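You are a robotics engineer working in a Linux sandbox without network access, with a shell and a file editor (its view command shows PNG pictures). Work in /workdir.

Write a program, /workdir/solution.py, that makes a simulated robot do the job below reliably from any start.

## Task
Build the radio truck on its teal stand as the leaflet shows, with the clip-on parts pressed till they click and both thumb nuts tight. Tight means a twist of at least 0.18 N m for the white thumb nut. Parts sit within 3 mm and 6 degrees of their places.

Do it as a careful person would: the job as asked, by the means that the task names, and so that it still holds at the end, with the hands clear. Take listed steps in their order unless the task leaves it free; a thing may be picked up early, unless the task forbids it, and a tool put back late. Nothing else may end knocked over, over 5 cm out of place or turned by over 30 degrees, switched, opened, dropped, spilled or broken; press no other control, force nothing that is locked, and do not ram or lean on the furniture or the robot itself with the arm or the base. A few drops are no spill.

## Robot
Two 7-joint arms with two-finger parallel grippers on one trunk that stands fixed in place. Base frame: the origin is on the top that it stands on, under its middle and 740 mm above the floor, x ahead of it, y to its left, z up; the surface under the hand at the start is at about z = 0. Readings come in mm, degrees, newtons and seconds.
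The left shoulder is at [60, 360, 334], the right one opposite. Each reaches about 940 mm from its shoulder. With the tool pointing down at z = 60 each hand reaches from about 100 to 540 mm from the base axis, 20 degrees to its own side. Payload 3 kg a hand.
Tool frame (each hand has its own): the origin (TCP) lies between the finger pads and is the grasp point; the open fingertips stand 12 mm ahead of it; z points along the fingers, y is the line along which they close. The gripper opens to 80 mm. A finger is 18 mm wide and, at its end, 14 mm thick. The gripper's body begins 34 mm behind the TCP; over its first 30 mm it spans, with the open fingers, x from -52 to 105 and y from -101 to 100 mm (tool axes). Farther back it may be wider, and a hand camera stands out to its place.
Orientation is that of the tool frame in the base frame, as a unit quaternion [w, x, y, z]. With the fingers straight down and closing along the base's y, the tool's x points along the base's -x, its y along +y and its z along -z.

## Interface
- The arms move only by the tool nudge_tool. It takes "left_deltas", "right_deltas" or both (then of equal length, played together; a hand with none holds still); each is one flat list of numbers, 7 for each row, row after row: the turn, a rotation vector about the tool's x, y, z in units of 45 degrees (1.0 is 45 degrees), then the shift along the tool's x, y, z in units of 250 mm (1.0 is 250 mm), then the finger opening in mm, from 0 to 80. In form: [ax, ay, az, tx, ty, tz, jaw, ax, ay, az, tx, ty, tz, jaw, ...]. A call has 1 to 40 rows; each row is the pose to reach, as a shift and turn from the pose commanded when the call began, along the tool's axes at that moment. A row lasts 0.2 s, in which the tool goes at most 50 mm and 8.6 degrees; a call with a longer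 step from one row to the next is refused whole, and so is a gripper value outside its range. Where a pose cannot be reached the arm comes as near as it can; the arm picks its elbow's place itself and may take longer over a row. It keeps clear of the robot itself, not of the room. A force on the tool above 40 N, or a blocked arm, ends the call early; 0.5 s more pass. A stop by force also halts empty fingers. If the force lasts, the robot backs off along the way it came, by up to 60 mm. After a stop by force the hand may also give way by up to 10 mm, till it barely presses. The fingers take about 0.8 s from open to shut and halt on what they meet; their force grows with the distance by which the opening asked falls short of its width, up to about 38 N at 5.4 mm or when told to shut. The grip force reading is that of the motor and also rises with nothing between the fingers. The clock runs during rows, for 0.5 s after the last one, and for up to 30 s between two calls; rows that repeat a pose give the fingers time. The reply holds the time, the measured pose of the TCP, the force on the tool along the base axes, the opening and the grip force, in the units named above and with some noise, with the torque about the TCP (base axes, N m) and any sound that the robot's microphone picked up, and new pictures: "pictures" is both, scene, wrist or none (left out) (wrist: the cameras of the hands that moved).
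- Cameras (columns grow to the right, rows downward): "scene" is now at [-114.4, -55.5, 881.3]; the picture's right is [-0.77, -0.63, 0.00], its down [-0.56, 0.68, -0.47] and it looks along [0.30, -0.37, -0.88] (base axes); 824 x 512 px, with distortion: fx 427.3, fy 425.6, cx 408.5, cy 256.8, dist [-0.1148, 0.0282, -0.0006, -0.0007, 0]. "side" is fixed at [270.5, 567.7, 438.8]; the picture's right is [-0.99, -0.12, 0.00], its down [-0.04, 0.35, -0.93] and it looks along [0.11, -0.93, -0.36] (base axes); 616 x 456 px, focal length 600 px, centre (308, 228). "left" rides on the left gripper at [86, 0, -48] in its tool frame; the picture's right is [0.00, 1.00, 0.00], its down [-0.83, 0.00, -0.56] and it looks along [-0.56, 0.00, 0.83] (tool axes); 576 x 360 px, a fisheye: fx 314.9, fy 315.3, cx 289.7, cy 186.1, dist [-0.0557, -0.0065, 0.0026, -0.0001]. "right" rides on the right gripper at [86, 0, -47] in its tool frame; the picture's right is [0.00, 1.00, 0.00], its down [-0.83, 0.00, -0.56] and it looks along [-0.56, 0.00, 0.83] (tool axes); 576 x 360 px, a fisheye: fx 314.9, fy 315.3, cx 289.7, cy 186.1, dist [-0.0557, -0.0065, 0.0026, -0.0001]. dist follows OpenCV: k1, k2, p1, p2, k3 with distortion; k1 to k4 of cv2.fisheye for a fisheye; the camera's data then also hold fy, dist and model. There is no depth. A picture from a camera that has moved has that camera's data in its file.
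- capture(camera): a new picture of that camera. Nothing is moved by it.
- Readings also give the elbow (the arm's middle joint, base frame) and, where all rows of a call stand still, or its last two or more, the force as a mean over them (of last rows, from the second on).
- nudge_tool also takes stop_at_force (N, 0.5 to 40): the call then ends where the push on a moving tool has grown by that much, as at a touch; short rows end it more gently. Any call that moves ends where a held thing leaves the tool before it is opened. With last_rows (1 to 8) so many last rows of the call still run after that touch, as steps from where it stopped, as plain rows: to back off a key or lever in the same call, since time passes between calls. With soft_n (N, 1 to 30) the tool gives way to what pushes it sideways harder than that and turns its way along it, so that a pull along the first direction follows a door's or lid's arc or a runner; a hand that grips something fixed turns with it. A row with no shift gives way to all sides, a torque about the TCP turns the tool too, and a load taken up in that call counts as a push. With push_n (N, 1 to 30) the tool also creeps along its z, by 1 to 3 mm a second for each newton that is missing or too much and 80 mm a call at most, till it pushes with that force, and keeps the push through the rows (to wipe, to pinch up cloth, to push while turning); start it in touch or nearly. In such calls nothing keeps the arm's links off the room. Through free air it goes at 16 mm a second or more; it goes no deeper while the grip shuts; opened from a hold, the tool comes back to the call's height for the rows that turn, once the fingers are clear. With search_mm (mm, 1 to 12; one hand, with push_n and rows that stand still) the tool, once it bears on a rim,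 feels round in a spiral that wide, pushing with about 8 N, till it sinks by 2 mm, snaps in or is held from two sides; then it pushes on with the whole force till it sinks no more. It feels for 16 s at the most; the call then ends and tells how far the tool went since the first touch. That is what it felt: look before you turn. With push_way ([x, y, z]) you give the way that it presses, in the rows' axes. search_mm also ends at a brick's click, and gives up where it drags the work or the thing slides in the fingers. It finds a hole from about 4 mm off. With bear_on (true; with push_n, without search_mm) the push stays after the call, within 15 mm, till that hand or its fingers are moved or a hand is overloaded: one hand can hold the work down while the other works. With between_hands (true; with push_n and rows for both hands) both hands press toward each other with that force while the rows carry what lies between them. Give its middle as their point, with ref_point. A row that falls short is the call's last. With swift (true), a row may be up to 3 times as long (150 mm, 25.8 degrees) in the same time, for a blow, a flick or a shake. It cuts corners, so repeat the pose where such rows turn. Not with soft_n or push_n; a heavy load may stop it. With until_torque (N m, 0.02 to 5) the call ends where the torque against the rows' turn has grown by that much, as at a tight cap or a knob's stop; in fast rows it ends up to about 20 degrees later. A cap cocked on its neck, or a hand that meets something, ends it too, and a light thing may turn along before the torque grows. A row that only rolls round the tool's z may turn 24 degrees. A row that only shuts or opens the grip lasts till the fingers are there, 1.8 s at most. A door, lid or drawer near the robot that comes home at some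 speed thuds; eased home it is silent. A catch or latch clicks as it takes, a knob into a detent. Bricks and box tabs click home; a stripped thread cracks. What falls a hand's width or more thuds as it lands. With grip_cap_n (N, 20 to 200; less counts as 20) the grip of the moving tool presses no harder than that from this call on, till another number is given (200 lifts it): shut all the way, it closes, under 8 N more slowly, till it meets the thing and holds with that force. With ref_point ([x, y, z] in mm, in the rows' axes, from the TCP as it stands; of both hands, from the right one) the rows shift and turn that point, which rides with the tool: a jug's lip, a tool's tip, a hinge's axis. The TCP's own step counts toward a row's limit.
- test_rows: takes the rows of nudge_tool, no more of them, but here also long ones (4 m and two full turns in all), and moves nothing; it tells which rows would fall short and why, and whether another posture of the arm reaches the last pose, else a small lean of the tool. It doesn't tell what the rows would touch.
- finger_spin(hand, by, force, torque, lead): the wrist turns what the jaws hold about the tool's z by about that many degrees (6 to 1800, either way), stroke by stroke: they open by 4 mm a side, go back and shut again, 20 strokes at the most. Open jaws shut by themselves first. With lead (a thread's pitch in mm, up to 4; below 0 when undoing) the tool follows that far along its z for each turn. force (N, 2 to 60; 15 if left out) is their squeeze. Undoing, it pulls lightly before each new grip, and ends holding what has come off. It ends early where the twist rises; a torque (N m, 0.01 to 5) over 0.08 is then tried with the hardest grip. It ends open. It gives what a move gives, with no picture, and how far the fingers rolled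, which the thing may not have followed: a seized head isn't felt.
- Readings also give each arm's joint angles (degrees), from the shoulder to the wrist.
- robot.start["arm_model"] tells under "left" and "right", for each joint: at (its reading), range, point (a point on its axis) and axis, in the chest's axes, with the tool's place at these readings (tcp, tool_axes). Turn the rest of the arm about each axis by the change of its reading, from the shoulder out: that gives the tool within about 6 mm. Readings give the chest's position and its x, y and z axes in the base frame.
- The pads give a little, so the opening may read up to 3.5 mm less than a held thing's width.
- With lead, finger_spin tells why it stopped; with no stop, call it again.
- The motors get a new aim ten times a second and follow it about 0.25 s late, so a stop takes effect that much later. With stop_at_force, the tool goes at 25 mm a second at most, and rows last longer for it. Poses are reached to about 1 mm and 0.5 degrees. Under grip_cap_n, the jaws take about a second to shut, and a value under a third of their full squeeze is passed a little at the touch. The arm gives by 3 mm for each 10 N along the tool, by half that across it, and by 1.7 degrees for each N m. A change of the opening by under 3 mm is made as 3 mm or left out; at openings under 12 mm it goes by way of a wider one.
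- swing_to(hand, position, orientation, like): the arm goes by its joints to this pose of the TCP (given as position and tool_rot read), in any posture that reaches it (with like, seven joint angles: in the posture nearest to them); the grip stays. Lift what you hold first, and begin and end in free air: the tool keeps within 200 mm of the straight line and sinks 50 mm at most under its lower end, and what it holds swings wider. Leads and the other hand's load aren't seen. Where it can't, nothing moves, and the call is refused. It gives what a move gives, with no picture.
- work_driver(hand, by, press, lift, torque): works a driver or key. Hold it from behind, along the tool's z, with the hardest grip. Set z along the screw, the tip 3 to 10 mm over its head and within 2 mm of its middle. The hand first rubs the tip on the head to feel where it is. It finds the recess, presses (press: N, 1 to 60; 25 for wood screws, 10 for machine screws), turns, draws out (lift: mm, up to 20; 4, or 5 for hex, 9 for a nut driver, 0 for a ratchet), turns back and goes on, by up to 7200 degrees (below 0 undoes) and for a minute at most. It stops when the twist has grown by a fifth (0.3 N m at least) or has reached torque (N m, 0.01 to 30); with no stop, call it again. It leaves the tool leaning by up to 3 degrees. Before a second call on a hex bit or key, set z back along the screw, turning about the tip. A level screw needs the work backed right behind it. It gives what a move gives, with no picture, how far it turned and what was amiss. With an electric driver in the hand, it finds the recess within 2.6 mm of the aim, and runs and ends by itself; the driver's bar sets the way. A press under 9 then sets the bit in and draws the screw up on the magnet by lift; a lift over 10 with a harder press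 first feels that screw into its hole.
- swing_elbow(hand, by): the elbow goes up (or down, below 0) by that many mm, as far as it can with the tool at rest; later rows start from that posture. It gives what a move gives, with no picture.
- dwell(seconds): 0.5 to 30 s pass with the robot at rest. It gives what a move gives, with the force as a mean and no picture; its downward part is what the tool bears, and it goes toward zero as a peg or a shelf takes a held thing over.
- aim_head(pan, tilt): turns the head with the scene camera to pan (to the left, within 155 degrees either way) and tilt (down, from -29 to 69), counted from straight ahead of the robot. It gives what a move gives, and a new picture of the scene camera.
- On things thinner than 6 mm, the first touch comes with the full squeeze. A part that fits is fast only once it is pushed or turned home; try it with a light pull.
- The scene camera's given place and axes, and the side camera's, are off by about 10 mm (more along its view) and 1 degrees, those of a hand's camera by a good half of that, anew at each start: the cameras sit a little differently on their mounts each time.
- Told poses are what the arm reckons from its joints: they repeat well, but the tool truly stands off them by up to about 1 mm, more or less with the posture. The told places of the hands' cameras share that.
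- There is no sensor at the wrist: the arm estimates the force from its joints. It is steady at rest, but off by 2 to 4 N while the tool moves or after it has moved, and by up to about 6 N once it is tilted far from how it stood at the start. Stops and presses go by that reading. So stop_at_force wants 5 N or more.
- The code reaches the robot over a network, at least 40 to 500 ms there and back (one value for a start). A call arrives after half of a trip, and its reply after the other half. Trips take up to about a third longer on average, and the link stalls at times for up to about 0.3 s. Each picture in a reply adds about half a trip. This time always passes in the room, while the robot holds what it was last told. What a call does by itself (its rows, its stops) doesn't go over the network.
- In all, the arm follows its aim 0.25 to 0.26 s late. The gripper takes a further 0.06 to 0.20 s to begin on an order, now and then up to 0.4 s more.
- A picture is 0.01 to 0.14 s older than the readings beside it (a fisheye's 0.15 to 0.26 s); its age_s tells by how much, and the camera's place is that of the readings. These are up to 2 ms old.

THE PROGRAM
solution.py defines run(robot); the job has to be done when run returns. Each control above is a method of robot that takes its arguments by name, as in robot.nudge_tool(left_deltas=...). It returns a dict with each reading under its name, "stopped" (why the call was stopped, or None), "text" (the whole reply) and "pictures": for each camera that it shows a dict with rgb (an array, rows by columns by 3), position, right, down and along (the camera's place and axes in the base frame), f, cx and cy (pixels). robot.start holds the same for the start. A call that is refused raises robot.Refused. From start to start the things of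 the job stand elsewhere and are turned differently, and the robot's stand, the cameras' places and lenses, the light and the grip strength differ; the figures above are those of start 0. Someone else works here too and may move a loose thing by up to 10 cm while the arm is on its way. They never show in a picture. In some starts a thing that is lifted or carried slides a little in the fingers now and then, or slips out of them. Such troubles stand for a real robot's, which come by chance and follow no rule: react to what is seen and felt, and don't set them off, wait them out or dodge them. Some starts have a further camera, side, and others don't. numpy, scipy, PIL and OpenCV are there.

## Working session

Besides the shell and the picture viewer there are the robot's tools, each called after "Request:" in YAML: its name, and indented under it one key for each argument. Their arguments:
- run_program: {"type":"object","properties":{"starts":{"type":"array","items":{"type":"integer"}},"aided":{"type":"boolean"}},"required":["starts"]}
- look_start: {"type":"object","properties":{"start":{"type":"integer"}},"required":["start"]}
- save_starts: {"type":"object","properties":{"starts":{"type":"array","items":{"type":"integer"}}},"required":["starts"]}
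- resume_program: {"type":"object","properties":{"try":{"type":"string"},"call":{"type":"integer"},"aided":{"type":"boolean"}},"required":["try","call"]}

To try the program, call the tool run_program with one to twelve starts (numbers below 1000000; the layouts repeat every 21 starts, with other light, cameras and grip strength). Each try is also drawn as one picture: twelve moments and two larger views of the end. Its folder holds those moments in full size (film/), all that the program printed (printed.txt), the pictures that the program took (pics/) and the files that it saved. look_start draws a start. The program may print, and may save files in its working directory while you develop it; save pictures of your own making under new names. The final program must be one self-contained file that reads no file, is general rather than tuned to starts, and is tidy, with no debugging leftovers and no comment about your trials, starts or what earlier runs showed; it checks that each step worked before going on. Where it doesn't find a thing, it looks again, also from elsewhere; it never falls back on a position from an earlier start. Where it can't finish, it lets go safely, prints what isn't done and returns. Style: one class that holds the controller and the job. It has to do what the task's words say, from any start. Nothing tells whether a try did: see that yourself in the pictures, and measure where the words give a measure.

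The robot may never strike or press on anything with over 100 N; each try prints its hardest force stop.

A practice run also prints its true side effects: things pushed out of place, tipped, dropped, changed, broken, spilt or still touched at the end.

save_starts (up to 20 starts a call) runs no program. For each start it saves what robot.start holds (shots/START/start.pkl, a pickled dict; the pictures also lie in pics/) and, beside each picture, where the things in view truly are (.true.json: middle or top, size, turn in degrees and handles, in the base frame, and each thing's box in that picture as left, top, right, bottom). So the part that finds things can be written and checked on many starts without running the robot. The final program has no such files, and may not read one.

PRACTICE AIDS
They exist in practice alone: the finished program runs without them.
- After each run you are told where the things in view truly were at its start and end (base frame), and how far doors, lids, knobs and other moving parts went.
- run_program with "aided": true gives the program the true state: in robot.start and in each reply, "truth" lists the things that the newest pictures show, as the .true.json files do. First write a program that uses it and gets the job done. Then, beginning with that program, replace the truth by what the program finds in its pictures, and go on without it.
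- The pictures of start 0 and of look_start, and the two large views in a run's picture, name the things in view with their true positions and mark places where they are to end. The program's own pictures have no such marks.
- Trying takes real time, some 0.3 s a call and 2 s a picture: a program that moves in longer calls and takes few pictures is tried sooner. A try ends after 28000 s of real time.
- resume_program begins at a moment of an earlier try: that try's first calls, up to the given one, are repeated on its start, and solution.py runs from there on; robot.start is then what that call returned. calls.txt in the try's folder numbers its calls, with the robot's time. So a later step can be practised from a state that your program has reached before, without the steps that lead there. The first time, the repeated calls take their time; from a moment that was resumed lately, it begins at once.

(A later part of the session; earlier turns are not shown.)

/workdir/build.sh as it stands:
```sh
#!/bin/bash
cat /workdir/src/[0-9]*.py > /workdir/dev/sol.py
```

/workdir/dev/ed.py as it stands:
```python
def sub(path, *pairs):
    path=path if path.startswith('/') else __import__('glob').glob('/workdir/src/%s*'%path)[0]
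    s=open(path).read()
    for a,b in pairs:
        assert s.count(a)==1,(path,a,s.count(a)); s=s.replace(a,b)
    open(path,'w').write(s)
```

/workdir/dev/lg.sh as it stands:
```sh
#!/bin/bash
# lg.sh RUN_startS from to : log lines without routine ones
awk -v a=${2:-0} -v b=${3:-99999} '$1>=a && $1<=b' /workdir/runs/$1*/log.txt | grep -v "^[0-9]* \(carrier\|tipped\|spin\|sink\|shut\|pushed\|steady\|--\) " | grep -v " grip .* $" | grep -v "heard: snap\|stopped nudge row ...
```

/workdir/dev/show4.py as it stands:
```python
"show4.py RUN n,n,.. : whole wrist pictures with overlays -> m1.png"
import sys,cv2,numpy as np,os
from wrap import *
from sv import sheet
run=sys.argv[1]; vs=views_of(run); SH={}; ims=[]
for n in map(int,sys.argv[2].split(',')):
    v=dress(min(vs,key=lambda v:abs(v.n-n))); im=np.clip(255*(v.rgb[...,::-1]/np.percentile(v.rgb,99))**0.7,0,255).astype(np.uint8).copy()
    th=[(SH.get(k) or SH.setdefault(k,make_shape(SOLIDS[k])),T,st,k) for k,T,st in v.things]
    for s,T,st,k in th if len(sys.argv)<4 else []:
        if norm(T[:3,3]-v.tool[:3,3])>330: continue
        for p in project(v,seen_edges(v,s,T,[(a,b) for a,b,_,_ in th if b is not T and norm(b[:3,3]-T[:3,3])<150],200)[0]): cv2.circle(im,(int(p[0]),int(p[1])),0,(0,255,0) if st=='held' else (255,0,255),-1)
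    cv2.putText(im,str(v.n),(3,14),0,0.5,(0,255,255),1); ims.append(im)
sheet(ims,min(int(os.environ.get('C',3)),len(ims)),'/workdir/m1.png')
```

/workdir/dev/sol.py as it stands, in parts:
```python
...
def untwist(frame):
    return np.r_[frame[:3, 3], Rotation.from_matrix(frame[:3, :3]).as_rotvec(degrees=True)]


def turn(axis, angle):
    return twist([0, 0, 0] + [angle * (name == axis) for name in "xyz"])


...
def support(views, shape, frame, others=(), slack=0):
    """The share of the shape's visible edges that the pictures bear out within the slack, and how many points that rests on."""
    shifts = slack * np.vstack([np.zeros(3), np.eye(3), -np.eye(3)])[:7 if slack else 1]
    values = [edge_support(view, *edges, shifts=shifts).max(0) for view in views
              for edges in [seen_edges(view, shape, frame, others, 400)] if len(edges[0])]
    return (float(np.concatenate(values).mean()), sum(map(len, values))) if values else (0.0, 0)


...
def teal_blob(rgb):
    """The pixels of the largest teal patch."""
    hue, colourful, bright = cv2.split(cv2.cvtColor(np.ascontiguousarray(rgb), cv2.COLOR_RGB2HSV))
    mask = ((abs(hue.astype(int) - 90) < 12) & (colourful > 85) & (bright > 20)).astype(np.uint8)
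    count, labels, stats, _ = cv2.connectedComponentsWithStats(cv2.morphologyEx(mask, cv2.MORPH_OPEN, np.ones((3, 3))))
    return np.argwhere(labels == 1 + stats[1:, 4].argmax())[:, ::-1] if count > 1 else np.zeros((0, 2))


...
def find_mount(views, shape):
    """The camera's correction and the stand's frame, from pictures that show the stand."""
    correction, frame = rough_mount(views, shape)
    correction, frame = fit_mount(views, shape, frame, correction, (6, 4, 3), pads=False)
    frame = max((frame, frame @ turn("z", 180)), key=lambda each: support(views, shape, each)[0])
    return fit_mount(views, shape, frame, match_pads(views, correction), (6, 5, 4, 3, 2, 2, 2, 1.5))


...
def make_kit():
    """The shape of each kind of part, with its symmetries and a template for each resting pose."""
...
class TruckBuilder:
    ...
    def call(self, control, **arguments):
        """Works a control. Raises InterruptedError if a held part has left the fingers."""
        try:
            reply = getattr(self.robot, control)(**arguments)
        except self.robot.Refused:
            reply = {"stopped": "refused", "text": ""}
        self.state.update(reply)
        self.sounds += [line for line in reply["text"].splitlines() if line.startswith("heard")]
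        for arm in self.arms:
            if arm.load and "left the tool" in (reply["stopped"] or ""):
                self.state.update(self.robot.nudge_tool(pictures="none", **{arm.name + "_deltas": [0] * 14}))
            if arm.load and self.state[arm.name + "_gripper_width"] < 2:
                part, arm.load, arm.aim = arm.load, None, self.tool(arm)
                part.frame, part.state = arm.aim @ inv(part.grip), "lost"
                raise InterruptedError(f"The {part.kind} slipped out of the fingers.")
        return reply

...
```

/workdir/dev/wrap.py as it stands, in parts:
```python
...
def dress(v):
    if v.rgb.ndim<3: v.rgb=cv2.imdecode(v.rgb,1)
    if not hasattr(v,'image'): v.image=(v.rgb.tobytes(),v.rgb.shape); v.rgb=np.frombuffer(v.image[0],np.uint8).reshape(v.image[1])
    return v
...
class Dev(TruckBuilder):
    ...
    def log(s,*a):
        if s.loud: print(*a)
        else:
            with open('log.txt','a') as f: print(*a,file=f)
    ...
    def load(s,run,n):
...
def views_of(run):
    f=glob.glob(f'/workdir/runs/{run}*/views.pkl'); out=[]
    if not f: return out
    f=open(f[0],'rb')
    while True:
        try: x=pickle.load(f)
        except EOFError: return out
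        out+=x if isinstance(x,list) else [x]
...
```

Request:
run_program:
  starts: [151,160,148,159,162,163]

```text
start 151: the program ran to its end; ended at 4007 s after 1913 calls; force stops 0; side effects: none; picture: runs/079_start151/film.png
truly, at the start (base frame, mm): truck chassis middle [166.0, -658.0, 33.0], turned 180.0 degrees; truck battery middle [265.0, -238.0, 9.0], turned -78.0 degrees; plain axle middle [115.0, -195.0, 27.0], turned -36.0 degrees; geared axle middle [153.0, -10.0, 27.0], turned -86.0 degrees; truck body middle [353.0, -592.0, 18.0], turned -88.0 degrees; spare wheel middle [356.0, -143.0, 9.0], turned -108.0 degrees; truck motor middle [311.0, -420.0, 10.0], turned 145.0 degrees; radio receiver middle [461.0, -269.0, 8.0], turned -38.0 degrees; truck bumper middle [436.0, -674.0, 7.0], turned 105.0 degrees; bull bar middle [455.0, -364.0, 13.0], turned 163.0 degrees; white thumb nut middle [267.0, -120.0, 7.0], turned 158.0 degrees; white thumb nut middle [178.0, -295.0, 7.0], turned -82.0 degrees; truck seat middle [392.0, -400.0, 17.0], turned -166.0 degrees; roll bar middle [269.0, -336.0, 9.0], turned 155.0 degrees; truck aerial middle [395.0, -39.0, 46.0], turned -95.0 degrees; exhaust stack middle [256.0, 3.0, 7.0], turned -177.0 degrees
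truly, at the end (base frame, mm): truck chassis middle [400.0, -297.0, 33.0], turned 95.0 degrees; truck battery middle [325.0, 6.0, 9.0], turned -90.0 degrees; plain axle middle [115.0, -195.0, 27.0], turned -36.0 degrees; geared axle middle [153.0, -10.0, 27.0], turned -86.0 degrees; truck body middle [353.0, -592.0, 18.0], turned -88.0 degrees; spare wheel middle [385.0, -113.0, 9.0], turned -16.0 degrees; truck motor middle [402.0, -355.0, 19.0], turned 95.0 degrees; radio receiver middle [461.0, -269.0, 8.0], turned -39.0 degrees; truck bumper middle [436.0, -674.0, 7.0], turned 105.0 degrees; bull bar middle [190.0, -99.0, 13.0], turned -60.0 degrees; white thumb nut middle [267.0, -120.0, 7.0], turned 158.0 degrees; white thumb nut middle [204.0, -219.0, 7.0], turned -112.0 degrees; truck seat middle [296.0, -67.0, 17.0], turned -119.0 degrees; roll bar middle [444.0, -490.0, 6.0], turned 60.0 degrees; truck aerial middle [395.0, -39.0, 46.0], turned -95.0 degrees; exhaust stack middle [257.0, 12.0, 7.0], turned 93.0 degrees
Not fitted: motor, battery, receiver, geared axle, plain axle, bumper, bull bar, body, spare wheel, nut, nut, roll bar, seat, exhaust, aerial, cab, beacon, beacon
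calls 1898 2313 s cpu 656 MB 625

start 160: the program ran to its end; ended at 3456 s after 1511 calls; force stops 0; side effects: none; picture: runs/079_start160/film.png
truly, at the start (base frame, mm): truck chassis middle [231.0, -328.0, 33.0], turned -91.0 degrees; truck battery middle [422.0, -165.0, 9.0], turned 53.0 degrees; plain axle middle [438.0, 19.0, 27.0], turned -91.0 degrees; geared axle middle [111.0, 129.0, 27.0], turned -174.0 degrees; truck body middle [335.0, -428.0, 18.0], turned -97.0 degrees; spare wheel middle [236.0, -23.0, 9.0], turned -18.0 degrees; truck motor middle [412.0, 107.0, 10.0], turned -92.0 degrees; radio receiver middle [65.0, -210.0, 8.0], turned -11.0 degrees; truck bumper middle [474.0, -283.0, 7.0], turned 168.0 degrees; bull bar middle [614.0, -447.0, 13.0], turned 132.0 degrees; white thumb nut middle [481.0, -116.0, 7.0], turned 28.0 degrees; white thumb nut middle [335.0, 66.0, 7.0], turned -137.0 degrees; truck seat middle [133.0, -242.0, 17.0], turned -156.0 degrees; roll bar middle [348.0, 168.0, 6.0], turned -6.0 degrees; truck aerial middle [454.0, 156.0, 46.0], turned -88.0 degrees; exhaust stack middle [276.0, 108.0, 7.0], turned 142.0 degrees
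truly, at the end (base frame, mm): truck chassis middle [325.0, -99.0, 67.0], turned -90.0 degrees; truck battery middle [326.0, -90.0, 51.0], turned 90.0 degrees; plain axle middle [325.0, -171.0, 53.0], turned -90.0 degrees; geared axle middle [326.0, -27.0, 53.0], turned -90.0 degrees; truck body middle [326.0, -99.0, 74.0], turned -90.0 degrees; spare wheel middle [326.0, -10.0, 79.0], turned 26.0 degrees; truck motor middle [329.0, -42.0, 52.0], turned -90.0 degrees; radio receiver middle [325.0, -136.0, 50.0], turned 90.0 degrees; truck bumper middle [326.0, 15.0, 49.0], turned -91.0 degrees; bull bar middle [325.0, -214.0, 62.0], turned -90.0 degrees; white thumb nut middle [326.0, -9.0, 95.0], turned 165.0 degrees; white thumb nut middle [325.0, -189.0, 95.0], turned -148.0 degrees; truck seat middle [133.0, -242.0, 17.0], turned -156.0 degrees; roll bar middle [316.0, -92.0, 79.0], turned 109.0 degrees; truck aerial middle [454.0, 156.0, 46.0], turned -88.0 degrees; exhaust stack middle [276.0, 108.0, 7.0], turned 142.0 degrees
The receiver slipped out of the fingers.
The roll bar slipped out of the fingers.
Not fitted: roll bar, seat, exhaust, aerial, cab, beacon, beacon
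calls 1511 1985 s cpu 290 MB 609

start 148: the program ran to its end; ended at 2136 s after 951 calls; force stops 0; side effects: none; picture: runs/079_start148/film.png
truly, at the start (base frame, mm): truck chassis middle [195.0, -251.0, 33.0], turned 110.0 degrees; truck battery middle [469.0, 296.0, 9.0], turned -65.0 degrees; plain axle middle [124.0, 156.0, 27.0], turned -150.0 degrees; geared axle middle [359.0, 279.0, 27.0], turned -130.0 degrees; truck body middle [342.0, -358.0, 18.0], turned 83.0 degrees; spare wheel middle [403.0, 153.0, 9.0], turned -148.0 degrees; truck motor middle [425.0, 62.0, 10.0], turned 23.0 degrees; radio receiver middle [214.0, 17.0, 8.0], turned 114.0 degrees; truck bumper middle [328.0, -166.0, 7.0], turned -1.0 degrees; bull bar middle [434.0, -66.0, 13.0], turned -112.0 degrees; white thumb nut middle [402.0, -2.0, 7.0], turned 54.0 degrees; white thumb nut middle [182.0, -33.0, 7.0], turned -31.0 degrees; truck seat middle [243.0, -70.0, 17.0], turned -95.0 degrees; roll bar middle [219.0, 302.0, 6.0], turned 157.0 degrees; truck aerial middle [469.0, 158.0, 46.0], turned -107.0 degrees; exhaust stack middle [295.0, 126.0, 7.0], turned 124.0 degrees
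truly, at the end (base frame, mm): truck chassis middle [325.0, 0.0, 67.0], turned -90.0 degrees; truck battery middle [325.0, 10.0, 51.0], turned 90.0 degrees; plain axle middle [325.0, -72.0, 53.0], turned -90.0 degrees; geared axle middle [325.0, 72.0, 53.0], turned -90.0 degrees; truck body middle [325.0, 1.0, 74.0], turned -90.0 degrees; spare wheel middle [326.0, 90.0, 79.0], turned -60.0 degrees; truck motor middle [328.0, 58.0, 52.0], turned -90.0 degrees; radio receiver middle [325.0, -37.0, 50.0], turned -90.0 degrees; truck bumper middle [325.0, 115.0, 49.0], turned -90.0 degrees; bull bar middle [325.0, -114.0, 62.0], turned -90.0 degrees; white thumb nut middle [325.0, -90.0, 95.0], turned -67.0 degrees; white thumb nut middle [325.0, 90.0, 95.0], turned 164.0 degrees; truck seat middle [325.0, 11.0, 91.0], turned -90.0 degrees; roll bar middle [325.0, 48.0, 100.0], turned 90.0 degrees; truck aerial middle [341.0, -53.0, 134.0], turned 59.0 degrees; exhaust stack middle [309.0, -53.0, 109.0], turned -71.0 degrees
The truck is built.
calls 951 1413 s cpu 206 MB 581

start 159: the program ran to its end; ended at 2477 s after 1030 calls; force stops 1, the hardest at 40 N; side effects: none; picture: runs/079_start159/film.png
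truly, at the start (base frame, mm): truck chassis middle [240.0, -313.0, 33.0], turned 82.0 degrees; truck battery middle [497.0, 334.0, 9.0], turned 21.0 degrees; plain axle middle [152.0, 119.0, 27.0], turned -77.0 degrees; geared axle middle [375.0, 235.0, 27.0], turned 4.0 degrees; truck body middle [335.0, -289.0, 18.0], turned -90.0 degrees; spare wheel middle [413.0, 118.0, 9.0], turned 69.0 degrees; truck motor middle [422.0, 17.0, 10.0], turned 97.0 degrees; radio receiver middle [489.0, -186.0, 8.0], turned -170.0 degrees; truck bumper middle [276.0, 153.0, 7.0], turned 166.0 degrees; bull bar middle [82.0, -176.0, 13.0], turned -137.0 degrees; white thumb nut middle [134.0, 18.0, 7.0], turned -29.0 degrees; white thumb nut middle [174.0, -104.0, 7.0], turned 88.0 degrees; truck seat middle [226.0, -125.0, 17.0], turned 104.0 degrees; roll bar middle [437.0, -57.0, 6.0], turned 62.0 degrees; truck aerial middle [470.0, 227.0, 46.0], turned -68.0 degrees; exhaust stack middle [239.0, -28.0, 7.0], turned -141.0 degrees
truly, at the end (base frame, mm): truck chassis middle [325.0, 1.0, 67.0], turned -90.0 degrees; truck battery middle [324.0, 11.0, 51.0], turned -90.0 degrees; plain axle middle [324.0, -72.0, 53.0], turned -90.0 degrees; geared axle middle [324.0, 73.0, 53.0], turned -90.0 degrees; truck body middle [325.0, 1.0, 74.0], turned -90.0 degrees; spare wheel middle [325.0, 90.0, 79.0], turned 22.0 degrees; truck motor middle [328.0, 58.0, 52.0], turned -92.0 degrees; radio receiver middle [325.0, -36.0, 50.0], turned -90.0 degrees; truck bumper middle [325.0, 115.0, 49.0], turned -90.0 degrees; bull bar middle [325.0, -114.0, 62.0], turned -90.0 degrees; white thumb nut middle [325.0, 91.0, 95.0], turned -59.0 degrees; white thumb nut middle [325.0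, -89.0, 95.0], turned 76.0 degrees; truck seat middle [325.0, 11.0, 91.0], turned -90.0 degrees; roll bar middle [325.0, 48.0, 100.0], turned 90.0 degrees; truck aerial middle [341.0, -53.0, 134.0], turned -127.0 degrees; exhaust stack middle [309.0, -53.0, 109.0], turned -51.0 degrees
The truck is built.
calls 1030 1652 s cpu 223 MB 561

start 162: the program ran to its end; ended at 2282 s after 991 calls; force stops 0; side effects: none; picture: runs/079_start162/film.png
truly, at the start (base frame, mm): truck chassis middle [235.0, -394.0, 33.0], turned -91.0 degrees; truck battery middle [442.0, -383.0, 9.0], turned 1.0 degrees; plain axle middle [243.0, 163.0, 27.0], turned 0.0 degrees; geared axle middle [453.0, 249.0, 27.0], turned -36.0 degrees; truck body middle [335.0, -339.0, 18.0], turned -90.0 degrees; spare wheel middle [318.0, 102.0, 9.0], turned 2.0 degrees; truck motor middle [92.0, 189.0, 10.0], turned -112.0 degrees; radio receiver middle [242.0, -89.0, 8.0], turned 121.0 degrees; truck bumper middle [424.0, -43.0, 7.0], turned 64.0 degrees; bull bar middle [312.0, -177.0, 13.0], turned 92.0 degrees; white thumb nut middle [58.0, -142.0, 7.0], turned -18.0 degrees; white thumb nut middle [253.0, 23.0, 7.0], turned -78.0 degrees; truck seat middle [506.0, -240.0, 17.0], turned -176.0 degrees; roll bar middle [163.0, 154.0, 6.0], turned 170.0 degrees; truck aerial middle [417.0, 46.0, 46.0], turned -54.0 degrees; exhaust stack middle [426.0, -114.0, 7.0], turned -44.0 degrees
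truly, at the end (base frame, mm): truck chassis middle [325.0, -50.0, 67.0], turned -90.0 degrees; truck battery middle [325.0, -39.0, 51.0], turned -90.0 degrees; plain axle middle [324.0, -121.0, 53.0], turned -90.0 degrees; geared axle middle [325.0, 23.0, 53.0], turned -90.0 degrees; truck body middle [325.0, -49.0, 74.0], turned -90.0 degrees; spare wheel middle [325.0, 40.0, 79.0], turned -87.0 degrees; truck motor middle [328.0, 8.0, 52.0], turned -91.0 degrees; radio receiver middle [325.0, -87.0, 50.0], turned -90.0 degrees; truck bumper middle [326.0, 65.0, 49.0], turned -90.0 degrees; bull bar middle [324.0, -164.0, 62.0], turned -90.0 degrees; white thumb nut middle [325.0, -140.0, 95.0], turned -35.0 degrees; white thumb nut middle [326.0, 40.0, 95.0], turned 13.0 degrees; truck seat middle [325.0, -39.0, 91.0], turned -90.0 degrees; roll bar middle [325.0, -2.0, 100.0], turned 90.0 degrees; truck aerial middle [341.0, -103.0, 134.0], turned -158.0 degrees; exhaust stack middle [309.0, -103.0, 109.0], turned -61.0 degrees
The truck is built.
calls 991 1452 s cpu 213 MB 573

start 163: the program ran to its end; ended at 3409 s after 1306 calls; force stops 0; side effects: none; picture: runs/079_start163/film.png
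truly, at the start (base frame, mm): truck chassis middle [238.0, -389.0, 33.0], turned 88.0 degrees; truck battery middle [118.0, -103.0, 9.0], turned -162.0 degrees; plain axle middle [305.0, -81.0, 27.0], turned 23.0 degrees; geared axle middle [118.0, 87.0, 27.0], turned 61.0 degrees; truck body middle [382.0, -440.0, 18.0], turned -108.0 degrees; spare wheel middle [228.0, 32.0, 9.0], turned 92.0 degrees; truck motor middle [405.0, -109.0, 10.0], turned -127.0 degrees; radio receiver middle [153.0, -275.0, 8.0], turned 81.0 degrees; truck bumper middle [94.0, -213.0, 7.0], turned -130.0 degrees; bull bar middle [156.0, -521.0, 13.0], turned 27.0 degrees; white thumb nut middle [293.0, 63.0, 7.0], turned -112.0 degrees; white thumb nut middle [469.0, -173.0, 7.0], turned 52.0 degrees; truck seat middle [464.0, -285.0, 17.0], turned 129.0 degrees; roll bar middle [440.0, 52.0, 6.0], turned -141.0 degrees; truck aerial middle [368.0, 78.0, 46.0], turned -85.0 degrees; exhaust stack middle [379.0, -281.0, 7.0], turned -121.0 degrees
truly, at the end (base frame, mm): truck chassis middle [325.0, -200.0, 67.0], turned -90.0 degrees; truck battery middle [325.0, -191.0, 51.0], turned 90.0 degrees; plain axle middle [324.0, -272.0, 53.0], turned -90.0 degrees; geared axle middle [326.0, -128.0, 53.0], turned 90.0 degrees; truck body middle [325.0, -199.0, 74.0], turned -91.0 degrees; spare wheel middle [326.0, -110.0, 79.0], turned 130.0 degrees; truck motor middle [329.0, -143.0, 52.0], turned -90.0 degrees; radio receiver middle [325.0, -237.0, 50.0], turned 89.0 degrees; truck bumper middle [326.0, -86.0, 49.0], turned -90.0 degrees; bull bar middle [325.0, -315.0, 62.0], turned -90.0 degrees; white thumb nut middle [325.0, -290.0, 95.0], turned -145.0 degrees; white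 thumb nut middle [326.0, -110.0, 95.0], turned -82.0 degrees; truck seat middle [325.0, -189.0, 91.0], turned -91.0 degrees; roll bar middle [326.0, -152.0, 100.0], turned 89.0 degrees; truck aerial middle [341.0, -253.0, 134.0], turned -54.0 degrees; exhaust stack middle [309.0, -253.0, 109.0], turned -80.0 degrees
The truck is built.
calls 1306 2167 s cpu 362 MB 570
```

```bash
cd /workdir; W=150 dev/lg.sh 079_start151 0 760 | head -230
```

```text
21 mount left [0.9 -0.8 8.0 0.2 0.4 -0.1] [325.1 -299.7 -0.3] [0.51 2313]
67 mount right [18.3 -3.0 -7.1 -0.7 -1.2 2.0] [324.8 -302.4 -0.1] [0.11 2355]
86 mount right [6.7 -2.2 -0.6 -0.8 0.2 0.1] [323.7 -299.7 0.6] [0.48 4715]
107 gears [0.26 -0.61]
107 shift cab right 0.68 0.49 [490.00 -68.69]
120 same cab 0.62 
125 shift seat right 1.87 0.43 [294.50 -69.55]
136 same seat 1 
141 shift bull bar right 1.52 3.00 [205.00 -79.85]
156 same bull bar 0.19 
161 shift motor right 1.23 2.38 [432.86 -610.34]
171   refused swing_to right
172   refused swing_to right
174 same motor 1 
179 shift spare wheel left 0.68 0.74 [385.00 -113.69]
194 same spare wheel 1 
199 shift roll bar left 6.69 0.39 [220.00 -173.69]
209   refused swing_to left
213 same roll bar 1 
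219    heard: thud
245 review exhaust 0.49
245 found roll bar 0.89 [224.6 -196.8 6.6] [1.0 0.0 -0.1]
245 gears [0.26 -0.61]
245 seek roll bar 12 []
245 shift roll bar right 2.21 4.28 [459.45 -463.66]
260 same roll bar 1 
265 shift battery left 0.76 0.86 [325.00 6.31]
280 same battery 1 
285 shift beacon left 0.59 0.26 [445.00 -173.69]
296 same beacon 1 
301 shift nut left 3.32 0.34 [205.00 -218.69]
312 same nut 1 
317 == chassis right 1.46 [-1 0 16 -13 0 180] 8.00 4.00 [8 8]
342   refused swing_to right
345 same chassis 0.70 
373 put back
376   refused swing_to right
383 == chassis right 1.71 [-21 0 14 0 -8 0] 8.00 4.00 [8 8]
406   refused swing_to right
408   refused swing_to right
409   refused swing_to right
411 same chassis 0.77 
439 put back
442   refused swing_to right
450 == chassis right 2.59 [-1 0 15 0 24 0] 8.00 4.00 [23 24]
476 same chassis 0.36 
504 put back
515 == chassis right 3.15 [-1 0 14 -13 0 180] 8.00 4.00 [8 8]
538   refused swing_to right
541 same chassis 0.75 
569 put back
572   refused swing_to right
580 == chassis right 3.45 [-21 0 14 0 -8 0] 8.00 4.00 [7 8]
603   refused swing_to right
604   refused swing_to right
606 same chassis 0.73 
634 put back
636   refused swing_to right
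637   refused swing_to right
645 == chassis right 4.10 [-90 -2 49 19 19 -89] 8.00 4.00 [24 24]
669 same chassis 0.78 
688 clear 0 0 [-3.5 inf -3.2 inf -3.2 inf -2.9 inf -2.9 inf]
691 == motor right 2.38 [0 -11 22 19 19 -89] 8.00 2.50 [24 24]
703 same motor 1 
709 pecks [0.85] at [-0.7 -0.1 0.2]
710 clear 0 0 [-1.3 0.4 1.0 0.8 -0.0 1.8 inf inf 2.3 inf]
715 thumb motor right 1.29 [5.6 -2.3 32.8 -2.4 -8.8 -29.9]
730 == motor right 3.13 [0 -10 23 31 31 -86] 4.00 2.50 [40 40]
733 replan [4.17 3.34]
733 shift motor left 0.39
743 drag motor [90.07 52.00] [-0.3 -0.2 0.4]
744 dragged [90.1 52.0 0.0] [-1.1 0.3 -0.3]
```

```bash
cd /workdir; sed -n 140,400p src/50_robot.py; cd dev; ../py - <<'E'
from wrap import *
d=pickle.load(open('/workdir/runs/079_start151/state107.pkl','rb')); print(untwist(d['stand']), untwist(d['parts'][0]['frame']))
E
```

```text
                              depths(self.mounts, flat).min(1).reshape(size) + np.where(high, 0, 30))
            own = norm(centres[:, far, None] - centres[:, None, inner], axis=3) - balls.radius[inner]
            return (np.minimum(room[:, high].min(1), ground.min(1)),
                    np.minimum((body - balls.radius)[:, outer].min(1), (own.min(2) - balls.radius[far]).min(1)))

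        return measure

    def route(self, arm, goal, measure):
        """Postures that lead from the present one to the goal along clear straight lines, or None."""
        start, limits = self.joints(arm), arm.chain.limits
        ends = np.array([start, goal])
        slack, wanted = np.minimum(*measure(ends)) - 3, 18 if arm.load else 10

        def clear(one, other):
            shares = np.linspace(0, 1, int(abs((other - one) * EFFORT).max() / 2) + 3)[:, None]
            line = one + shares * (other - one)
            away = abs((line[:, None] - ends) * EFFORT).max(2)
            return (np.minimum(*measure(line)) > np.minimum((slack + 0.6 * away).min(1), wanted)).all()

        if clear(start, goal):
            return [goal]
        shares = self.dice.dirichlet([0.5, 0.5, 0.25], 240)
        spread = self.dice.normal(size=(240, 7)) * self.dice.uniform(2, 22, (240, 1)) / np.sqrt(EFFORT)
        nodes = np.clip(shares @ [start, goal, PARK] + spread, limits[:, 0] + 8, limits[:, 1] - 8)
        nodes = np.vstack([ends, nodes[np.minimum(*measure(nodes)) > wanted + 10]])
        costs, checked = cdist(nodes * EFFORT, nodes * EFFORT) + 8, set()
        costs[0, 1] = 0
        for _ in range(400):
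            before = dijkstra(costs, indices=0, return_predecessors=True)[1]
            if before[1] < 0:
                break
            path = [1]
            while path[0]:
                path.insert(0, before[path[0]])
            for leg in zip(path, path[1:]):
                if leg not in checked and not clear(*nodes[list(leg)]):
                    costs[leg] = 0
                    break
                checked.add(leg)
            else:
                return list(nodes[path[1:]])
        return None

    def hop(self, arm, posture, roomy):
        """Goes to a near posture: by the joints where there is room, else by rows along the same way."""
        start, goal = self.joints(arm), tool_of(arm.chain, posture)[0]
        orientation = np.roll(Rotation.from_matrix(goal[:3, :3]).as_quat(), 1).tolist()
        if roomy:
            reply = self.call("swing_to", hand=arm.name, position=goal[:3, 3].tolist(), orientation=orientation, like=posture.tolist())
            if reply["stopped"] != "refused":
                arm.aim = self.tool(arm) if reply["stopped"] else goal
                return self.arrived(arm, goal)
        frames = tool_of(arm.chain, start + np.linspace(0, 1, 300)[:, None] * (posture - start))
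        frames[0] = arm.aim
        sizes = np.cumsum([max(np.divide(apart(*pair), (30, 6))) for pair in zip(frames, frames[1:])])
        chosen = list(frames[1:][np.diff(sizes.astype(int), prepend=0) > 0]) + [goal]
        for first in range(0, len(chosen), 20):
            self.play([(arm, chosen[first:first + 20])])
            if arm.aim is not chosen[first:first + 20][-1]:
                break
        return self.arrived(arm, goal)

    def retreat(self, arm):
        """Lifts the hand back to the height from which it came down."""
        for most, pace in ((13, 6), (400, 40)):
            climb = min(most, arm.top - arm.aim[2, 3])
            if climb > 2:
                self.glide(arm, shift(*climb * arm.slant, climb) @ arm.aim, pace)

    def travel(self, arm, posture):
        """Takes the arm, with what it holds, to the posture clear of everything. Tells whether it got there."""
        self.retreat(arm)
        arm.top, arm.slant = 0, np.zeros(2)
        measure = self.gauge(arm, arm.load and (arm.load.shape, inv(arm.load.grip)))
        for _ in range(3):
            way = self.route(arm, posture, measure)
            if way is None:
                return False
            stops = []
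            for one, other in zip([self.joints(arm)] + way, way):
                count = int(abs((other - one) * EFFORT).max() / 48) + 1
                stops += [one + (other - one) * (index + 1) / count for index in range(count)]
            for stop in stops:
                line = np.linspace(self.joints(arm), stop, 8)
                if not self.hop(arm, stop, measure(line)[1].min() > 35) or abs(self.joints(arm) - stop).max() > 25:
                    break
            else:
                return True
        return apart(self.tool(arm), tool_of(arm.chain, posture)[0])[0] < 3

    def hover(self, arm, way):
        """Brings the arm, with the other one out of its way, to where a planned way down begins."""
        self.park(self.other(arm))
        return self.hover_beside(arm, way)

    def hover_beside(self, arm, way):
        if not self.travel(arm, way.hover):
            return self.shun(arm, way)
        arm.top, arm.slant = arm.aim[2, 3], way.slant
        return True

    def shun(self, arm, way):
        """Notes that a way down has failed, so that later plans prefer another."""
        self.failures.append((arm, way.goal))
        return False

    def park(self, arm):
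        return abs(self.joints(arm) - PARK).max() < 5 or self.travel(arm, PARK)

    def postures(self, arm, goals, measure, styles=STYLES):
        """For each goal and style a posture, and what it costs (inf if it does not reach the goal freely)."""
        goals = np.reshape(goals, (-1, 4, 4))
        seeds = seed_postures(arm.chain, goals, styles)
        joints, miss = solve(arm.chain, np.repeat(goals, len(styles), 0), seeds, seeds, margin=5)
        room, robot = measure(joints)
        edge = np.minimum(joints - arm.chain.limits[:, 0], arm.chain.limits[:, 1] - joints).min(1)
        costs = (abs(joints[:, 2]) / 100 + (joints[:, 4] / 220) ** 2 + np.maximum(0, 1 - edge / 15) + np.maximum(0, 1 - room / 30)
                 + 1.5 * np.maximum(0, 1 - robot / 60))
        costs = np.where((miss < 0.5) & (room > 8) & (robot > 12), costs, np.inf)
        return joints.reshape(len(goals), -1, 7), costs.reshape(len(goals), -1)

    def best_postures(self, arm, goals, styles):
        joints, costs = self.postures(arm, goals, self.gauge(arm), styles)
        return joints[np.arange(len(joints)), costs.argmin(1)], costs.min(1)

    # ------------------------------------------------------------ looking round

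    def viewpoint(self, arm, target, distance, yaw, tilt):
        """The tool frame at which the hand's camera looks at the target."""
        frame = turn("z", yaw) @ DOWN @ turn("y", tilt)
        return shift(*(target - apply(frame @ arm.camera, [0, 0, distance]))) @ frame

    def find_stand(self):
        """Places the stand roughly by the head's camera, and the wall and the leaflet by the stand."""
        picture = self.state["pictures"]["scene"]
        for pan in (0, -40, 40, -20, None):
            blob = teal_blob(picture["rgb"])
            if len(blob) > 400:
                way, eye = head_ray(picture, blob.mean(0)), np.array(picture["position"])
                place = eye + way * (15 - eye[2]) / way[2]
                self.set_stand(shift(*place[:2]) @ turn("z", -90))
                return True
            if pan is not None:
                for arm in self.arms:
                    self.park(arm)
                self.call("aim_head", pan=pan, tilt=60)
                picture = self.state["pictures"]["scene"]
        return False

    def set_stand(self, frame):
        self.stand = Record(kind="stand", shape=self.kit["stand"], frame=frame, state="fitted")
        self.set_room(min(frame[1, 3] - 490, -505), [(frame[0, 3] + 170, -1500, 1500)], frame[1, 3] + 365)

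    def set_room(self, wall, feet, border):
        """Sets the y of the wall, the feet of the leaflets and the y from which on the table belongs to other work."""
        backdrop = backdrop_solids(feet, (self.stand.frame[0, 3] if self.stand else 275) + 425)
        self.wall, self.border, self.easel = wall, border, make_hull(backdrop)
        sides = [box(-900, 1500, wall - 900, wall, 0, 390, ""), box(150, 1500, border, border + 900, 0, 30, "")]
        self.fixtures = make_hull(mount_solids() + barred_solids(104) + backdrop + sides)

    def circle(self, arm, target, distance, count):
        """Postures from which the hand's camera sees the target from different sides; the other arm makes way."""
        self.park(self.other(arm))
        goals = np.array([self.viewpoint(arm, target, distance, yaw, tilt) @ shift(y=self.dice.choice(BOTH) * distance / 4)
                          for yaw in range(0, 360, 30) for tilt in (-5, 12, 30)])
        joints, costs = self.best_postures(arm, goals, STYLES[:3])
        chosen = []
        while len(chosen) < count and np.isfinite(costs).any():
            novelty = [min([apart(goal, goals[i])[1] for i in chosen] + [120]) for goal in goals]
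            chosen.append(np.argmin(costs - np.array(novelty) / 25))
            costs[chosen[-1]] = np.inf
        return sorted(joints[chosen], key=lambda posture: posture[6])

    def by_reach(self, point):
        """The arms, the one that gets to the point more easily first."""
        return sorted(self.arms, key=lambda arm: strain(norm(point[:2] - arm.chain.points[0, :2])))

    def look_closely(self, part):
        """Pictures of the part from near by and from several sides."""
        target, views = apply(part.frame, part.shape.middle), []
        for distance in (max(175, 235 - target[2]), 270):
            for arm in self.by_reach(target):
                for posture in self.circle(arm, target, distance, 4) if len(views) < 3 else ():
                    arm.jaw = 80.0
                    if self.travel(arm, posture):
                        views.append(self.look(arm))
        return views

    def calibrate(self, arm):
        """Finds how the hand's camera sits, and where the stand is, from pictures of the stand taken from all round."""
        views, shape = [], self.stand.shape
        for distance in (235, 275, 315):
            for posture in self.circle(arm, self.stand.frame[:3, 3] + [0, 0, 15], distance, 6):
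                self.set_jaw(arm, (80, 50, 20)[len(views) % 3])
                if self.travel(arm, posture):
                    views += [view for view in [self.look(arm)] if len(teal_blob(view.rgb)) > 1500]
            if len(views) >= 4:
                arm.correction, frame = find_mount(views, shape)
                self.note("mount", arm.name, untwist(arm.correction), frame[:3, 3], support(views, shape, frame))
                if support(views, shape, frame)[0] > 0.3:
                    self.other(arm).offset = (self.stand.frame - frame)[:3, 3] * [1, 1, 0] * self.other(arm).calibrated
                    self.set_stand(frame)
                    arm.calibrated = True
                    return views
        return []

    def survey(self, arm, cells, wanted, distance):
        """Takes the pictures that best give each cell of the table its wanted number of views, and counts them off."""
        low, high = cells.min(0), cells.max(0)
        targets = [np.r_[self.dice.uniform(low[:2], high[:2]), 0] for _ in range(70)]
        goals = np.array([self.viewpoint(arm, target, distance, yaw + self.dice.uniform(-30, 30), self.dice.uniform(8, 36))
                          for target in targets for yaw in (0, 90, 180, 270)])
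        self.park(self.other(arm))
        joints, costs = self.best_postures(arm, goals, STYLES[:1])
        goals, joints = goals[costs < 1.2], joints[costs < 1.2]
        view, shares = make_view(self.robot.start["pictures"][arm.name], np.eye(4)), []
        for goal in goals:
            view.frame = goal @ arm.camera
            eye, pixels = view.frame[:3, 3], project(view, cells)
            shown = in_picture(view, pixels, 25) & (pixels[:, 1] < 290) & ~hidden(self.screens, np.eye(4), cells, eye)
            shares.append(shown * np.clip(4.2 - 3 * norm(cells - eye, axis=1) / distance, 0, 1))
        shares, chosen, views = np.reshape(shares, (len(goals), len(cells))), [], []
        while len(goals) and len(chosen) < 14:
            gains = np.minimum(shares, np.maximum(wanted, 0)).sum(1)
            if gains.max() < max(1, 0.012 * len(cells)):
                break
            chosen.append(gains.argmax())
            wanted -= shares[chosen[-1]]
            shares[norm((goals @ arm.camera - goals[chosen[-1]] @ arm.camera)[:, :3, 3], axis=1) < 0.22 * distance] = 0
        while chosen:
            index = min(chosen, key=lambda i: norm((joints[i] - self.joints(arm)) * EFFORT))
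            chosen.remove(index)
            if self.travel(arm, joints[index]):
                views.append(self.look(arm))
        return views

    def table_cells(self, low, high):
        cells = np.mgrid[low[0]:high[0]:30, low[1]:high[1]:30, 5:6].reshape(3, -1).T.astype(float)
        free = (depths(self.screens, cells).min(1) > 15) & (depths(self.easel, cells).min(1) > -90)
        return cells[free & (cells[:, 0] > -20) & (cells[:, 1] > self.wall - 70)]

    def look_round(self):
        """Calibrates both hands' cameras and takes pictures of the whole work area."""
        views = []
        for arm in self.arms:
            views += self.calibrate(arm)
            x, y = self.stand.frame[:2, 3]
            if arm is self.arms[0]:
                cells = self.table_cells((-10, y - 560), (x + 300, y + 430))
                wanted = np.full(len(cells), 2.6)
                near = norm(cells[:, :2] - arm.chain.points[0, :2], axis=1) < 820
                share = wanted * near
                views += self.survey(arm, cells, share, 340)
                wanted = share + wanted * ~near
            else:
                views += self.survey(arm, cells, wanted, 340)
        return views
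[ 323.72 -299.69    0.63    0.      0.     90.19] [ 164.95 -657.83    0.16    0.27    0.25  179.66]
```

```bash
cd /workdir/dev; cat > /tmp/e5.py <<'E'
from ed import sub
sub('20_', ('''    "chassis": (turn("z", 180), []),
''','''    "stand": (turn("z", 180), []),
    "chassis": (turn("z", 180), []),
'''))
E
PYTHONPATH=. ../py /tmp/e5.py; cd ..; ./build.sh; cd dev; cat > keys2.py <<'E'
import sys,glob
from wrap import *
kit=make_kit(); sh=kit['stand']; R=turn('z',180); print(len(sh.edges),len(sh.key.edges))
for d in sys.argv[1:]:
  for run in sorted(glob.glob(f'/workdir/runs/{d}*')):
    run=run.split('/')[-1]; vs=views_of(run)
    if not vs: continue
    ms=[l.split() for l in open(f'/workdir/runs/{run}/log.txt',errors='ignore') if ' mount ' in l]; out=[]; last={}
    for m in ms:
        n,h=int(m[0]),m[2]; w=[dress(v) for v in vs if v.hand==h and v.n<=n]; w=[v for v in w if len(teal_blob(v.rgb))>1500]
        c,f=find_mount(w,sh); f=f if untwist(f)[5]<0 else f@R
        out.append('%s%d all %.3f key %.2f %.2f'%(h[0],len(w),support(w,sh,f)[0]-support(w,sh,f@R)[0],support(w,sh.key,f)[0],support(w,sh.key,f@R)[0]))
    print(run,' | '.join(out),flush=True)
E
timeout 280 ../py keys2.py 079 077 | cut -c1-200
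```

```text
1360 224
079_start148 l6 all 0.047 key 0.64 0.14 | r6 all 0.036 key 0.54 0.14
079_start151 l6 all 0.041 key 0.57 0.11 | r6 all 0.003 key -0.01 -0.04 | r12 all 0.017 key 0.37 0.21
079_start159 l6 all 0.041 key 0.61 0.15 | r6 all 0.036 key 0.61 0.19
079_start160 l6 all 0.041 key 0.61 0.19 | r6 all 0.040 key 0.60 0.13
079_start162 l6 all 0.042 key 0.65 0.18 | r6 all 0.031 key 0.49 0.14
079_start163 l6 all 0.034 key 0.46 0.10 | r6 all 0.039 key 0.61 0.17
077_start126 l6 all 0.032 key 0.53 0.14 | r6 all 0.028 key 0.58 0.28
077_start128 l6 all 0.037 key 0.63 0.18 | r6 all 0.038 key 0.64 0.19
077_start129 l6 all 0.037 key 0.59 0.16 | r6 all 0.037 key 0.61 0.17
077_start135 l6 all 0.039 key 0.67 0.24 | r6 all 0.042 key 0.59 0.15
077_start137 l6 all 0.042 key 0.58 0.11 | r6 all 0.041 key 0.64 0.21
077_start140 l6 all 0.033 key 0.58 0.18 | r6 all 0.038 key 0.57 0.14
```

```bash
cd /workdir; n=$(grep -a -e '-- roll bar' runs/079_start160/log.txt | head -1 | cut -d' ' -f1); awk -v n=$n '$1>=n' runs/079_start160/log.txt | cut -c1-170 | grep -av 'refused' | head -90
```

```text
823 carrier [0.3 2.3 -0.0 0.0 -0.0 -0.7] 0.25 0
823 inspect nut 0.12 1.13 [-0.0 -0.3 0.1 0.1 0.3 -0.2]
823 -- roll bar 1 1220s
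823 shift roll bar right 0.50 3.89 [239.97 193.10]
827 place roll bar 1.12 [-0.2 -0.0 -1.0 -0.1 0.1 0.1] 6
829 place roll bar 1.00 [-0.9 -1.6 0.1 -0.0 0.5 -0.0] 7
831 shut 49.20 50.60 35.60 [-0.3 0.0 -0.3 0.2 0.1 0.0]
836 same roll bar 0.41 
838   short right [266.4 178.7 18.5] [0.3 0.7 3.0] 0.57 [69 36 0 119 2 25 96] []
841 == roll bar right 3.84 [-10 0 33 0 -48 0] 8.00 4.00 [48 48]
844 place roll bar 1.15 [-0.1 3.1 -1.2 0.5 -0.0 0.1] 1
846 place roll bar 1.04 [-0.3 0.1 -0.6 -0.1 -0.1 -0.0] 2
848 shut 49.20 50.60 35.80 [0.1 -0.2 -0.6 -0.2 0.2 0.1]
854 same roll bar 0.77 
854 carrier [0.6 -0.6 0.1 0.0 0.0 -0.2] 0.48 244
856 carrier [-0.4 -0.9 -0.3 0.0 -0.0 -0.2] 0.48 251
858 carrier [0.6 -0.6 0.1 -0.0 0.1 0.8] 0.43 297
918   SLIP  []
931 carrier [0.7 0.9 -1.2 0.1 0.2 -0.0] 0.63 1308
931 inspect roll bar 0.77 0.24 [0.4 0.3 0.3 -0.6 -0.3 1.0]
931 toppled [13.2 -3.2 9.2 -2.7 90.5 -1.3] 0.31
957 seek roll bar 13 [roll bar]
1019 seek roll bar 28 [roll bar]
1089 review exhaust 0.47
1089 seek roll bar 28 [roll bar]
1089 -- roll bar 4 1615s
1101 carrier [1.1 0.8 -1.7 0.1 0.1 -0.1] 0.64 1332
1101 inspect roll bar 1.04 0.22 [-0.6 -0.6 -0.5 -1.1 -0.0 1.0]
1101 toppled [12.2 -2.9 7.8 -3.2 89.3 -3.3] 0.35
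1125 seek roll bar 12 [roll bar]
1191 seek roll bar 28 [roll bar]
1255 seek roll bar 28 [roll bar]
1255 -- roll bar 7 1762s
1266 carrier [1.0 0.9 -1.2 0.0 0.2 -0.0] 0.60 1295
1266 inspect roll bar 0.81 0.19 [-0.3 0.3 -0.4 -0.7 -0.1 0.4]
1266 toppled [13.7 -11.8 9.3 -12.3 91.4 11.7] 0.33
1291 found roll bar 0.39 [383.8 -171.0 29.1] [0.0 0.0 1.0]
1291 seek roll bar 12 []
1291 -- roll bar 8 1799s
1291 == roll bar right 1.14 [4 0 53 0 0 0] 6.00 4.00 [0 0]
1296 place roll bar 0.00 [-4.8 -0.7 -0.9 0.4 0.4 -0.7] 6
1324 seek roll bar 12 [roll bar]
1381 seek roll bar 27 [roll bar]
1447 seek roll bar 28 [roll bar]
1447 -- roll bar 11 1930s
1476 found roll bar 0.37 [383.4 -170.1 29.1] [0.0 0.0 1.0]
1476 seek roll bar 13 []
1476 -- roll bar 12 1954s
1476 == roll bar left 1.47 [7 0 54 25 0 178] 6.00 4.00 [15 15]
1478 place roll bar 0.29 [3.7 -2.3 -0.0 0.0 0.0 4.0] 6
1480 place roll bar 0.09 [0.9 3.0 -0.0 -0.1 -0.0 4.2] 7
1482 shut 0.00 50.60 18.40 [0.2 0.0 -0.1 0.1 -0.2 0.1]
1509 found roll bar 0.36 [383.9 -170.3 29.2] [-0.0 0.0 1.0]
1509 seek roll bar 12 []
```

```bash
cd /workdir/dev; C=3 ../py show4.py 079_start160 848,854,856,858,923,925,927,931,1101; sed -n 855,920p ../runs/079_start160/calls.txt | tr '\n' ';' | sed 's/nudge_tool/n/g' | cut -c1-1500
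```

```text
855 2022.5 s n;856 2023.6 s n;857 2025.8 s n;858 2027.0 s n;859 2028.7 s n;860 2033.4 s n;861 2038.2 s n;862 2043.0 s n;863 2047.7 s n;864 2052.5 s n;865 2057.2 s n;866 2062.0 s n;867 2066.7 s n;868 2071.5 s n;869 2076.3 s n;870 2081.0 s n;871 2085.8 s n;872 2090.6 s n;873 2095.3 s n;874 2100.1 s n;875 2104.8 s n;876 2109.6 s n;877 2114.3 s n;878 2119.0 s n;879 2123.8 s n;880 2128.5 s n;881 2133.3 s n;882 2138.0 s n;883 2142.8 s n;884 2147.5 s n;885 2152.2 s n;886 2157.0 s n;887 2161.8 s n;888 2166.5 s n;889 2171.2 s n;890 2176.0 s n;891 2180.9 s n;892 2185.6 s n;893 2190.4 s n;894 2195.1 s n;895 2199.9 s n;896 2204.6 s n;897 2209.4 s n;898 2214.2 s n;899 2218.9 s n;900 2223.7 s n;901 2228.4 s n;902 2233.2 s n;903 2237.9 s n;904 2242.7 s n;905 2247.4 s n;906 2252.2 s n;907 2256.9 s n;908 2261.7 s n;909 2266.5 s n;910 2271.2 s n;911 2276.0 s n;912 2280.8 s n;913 2285.5 s n;914 2290.3 s n;915 2295.0 s n;916 2299.8 s n;917 2303.8 s n;918 2304.8 s n;919 2306.1 s n;920 2307.3 s n;
```

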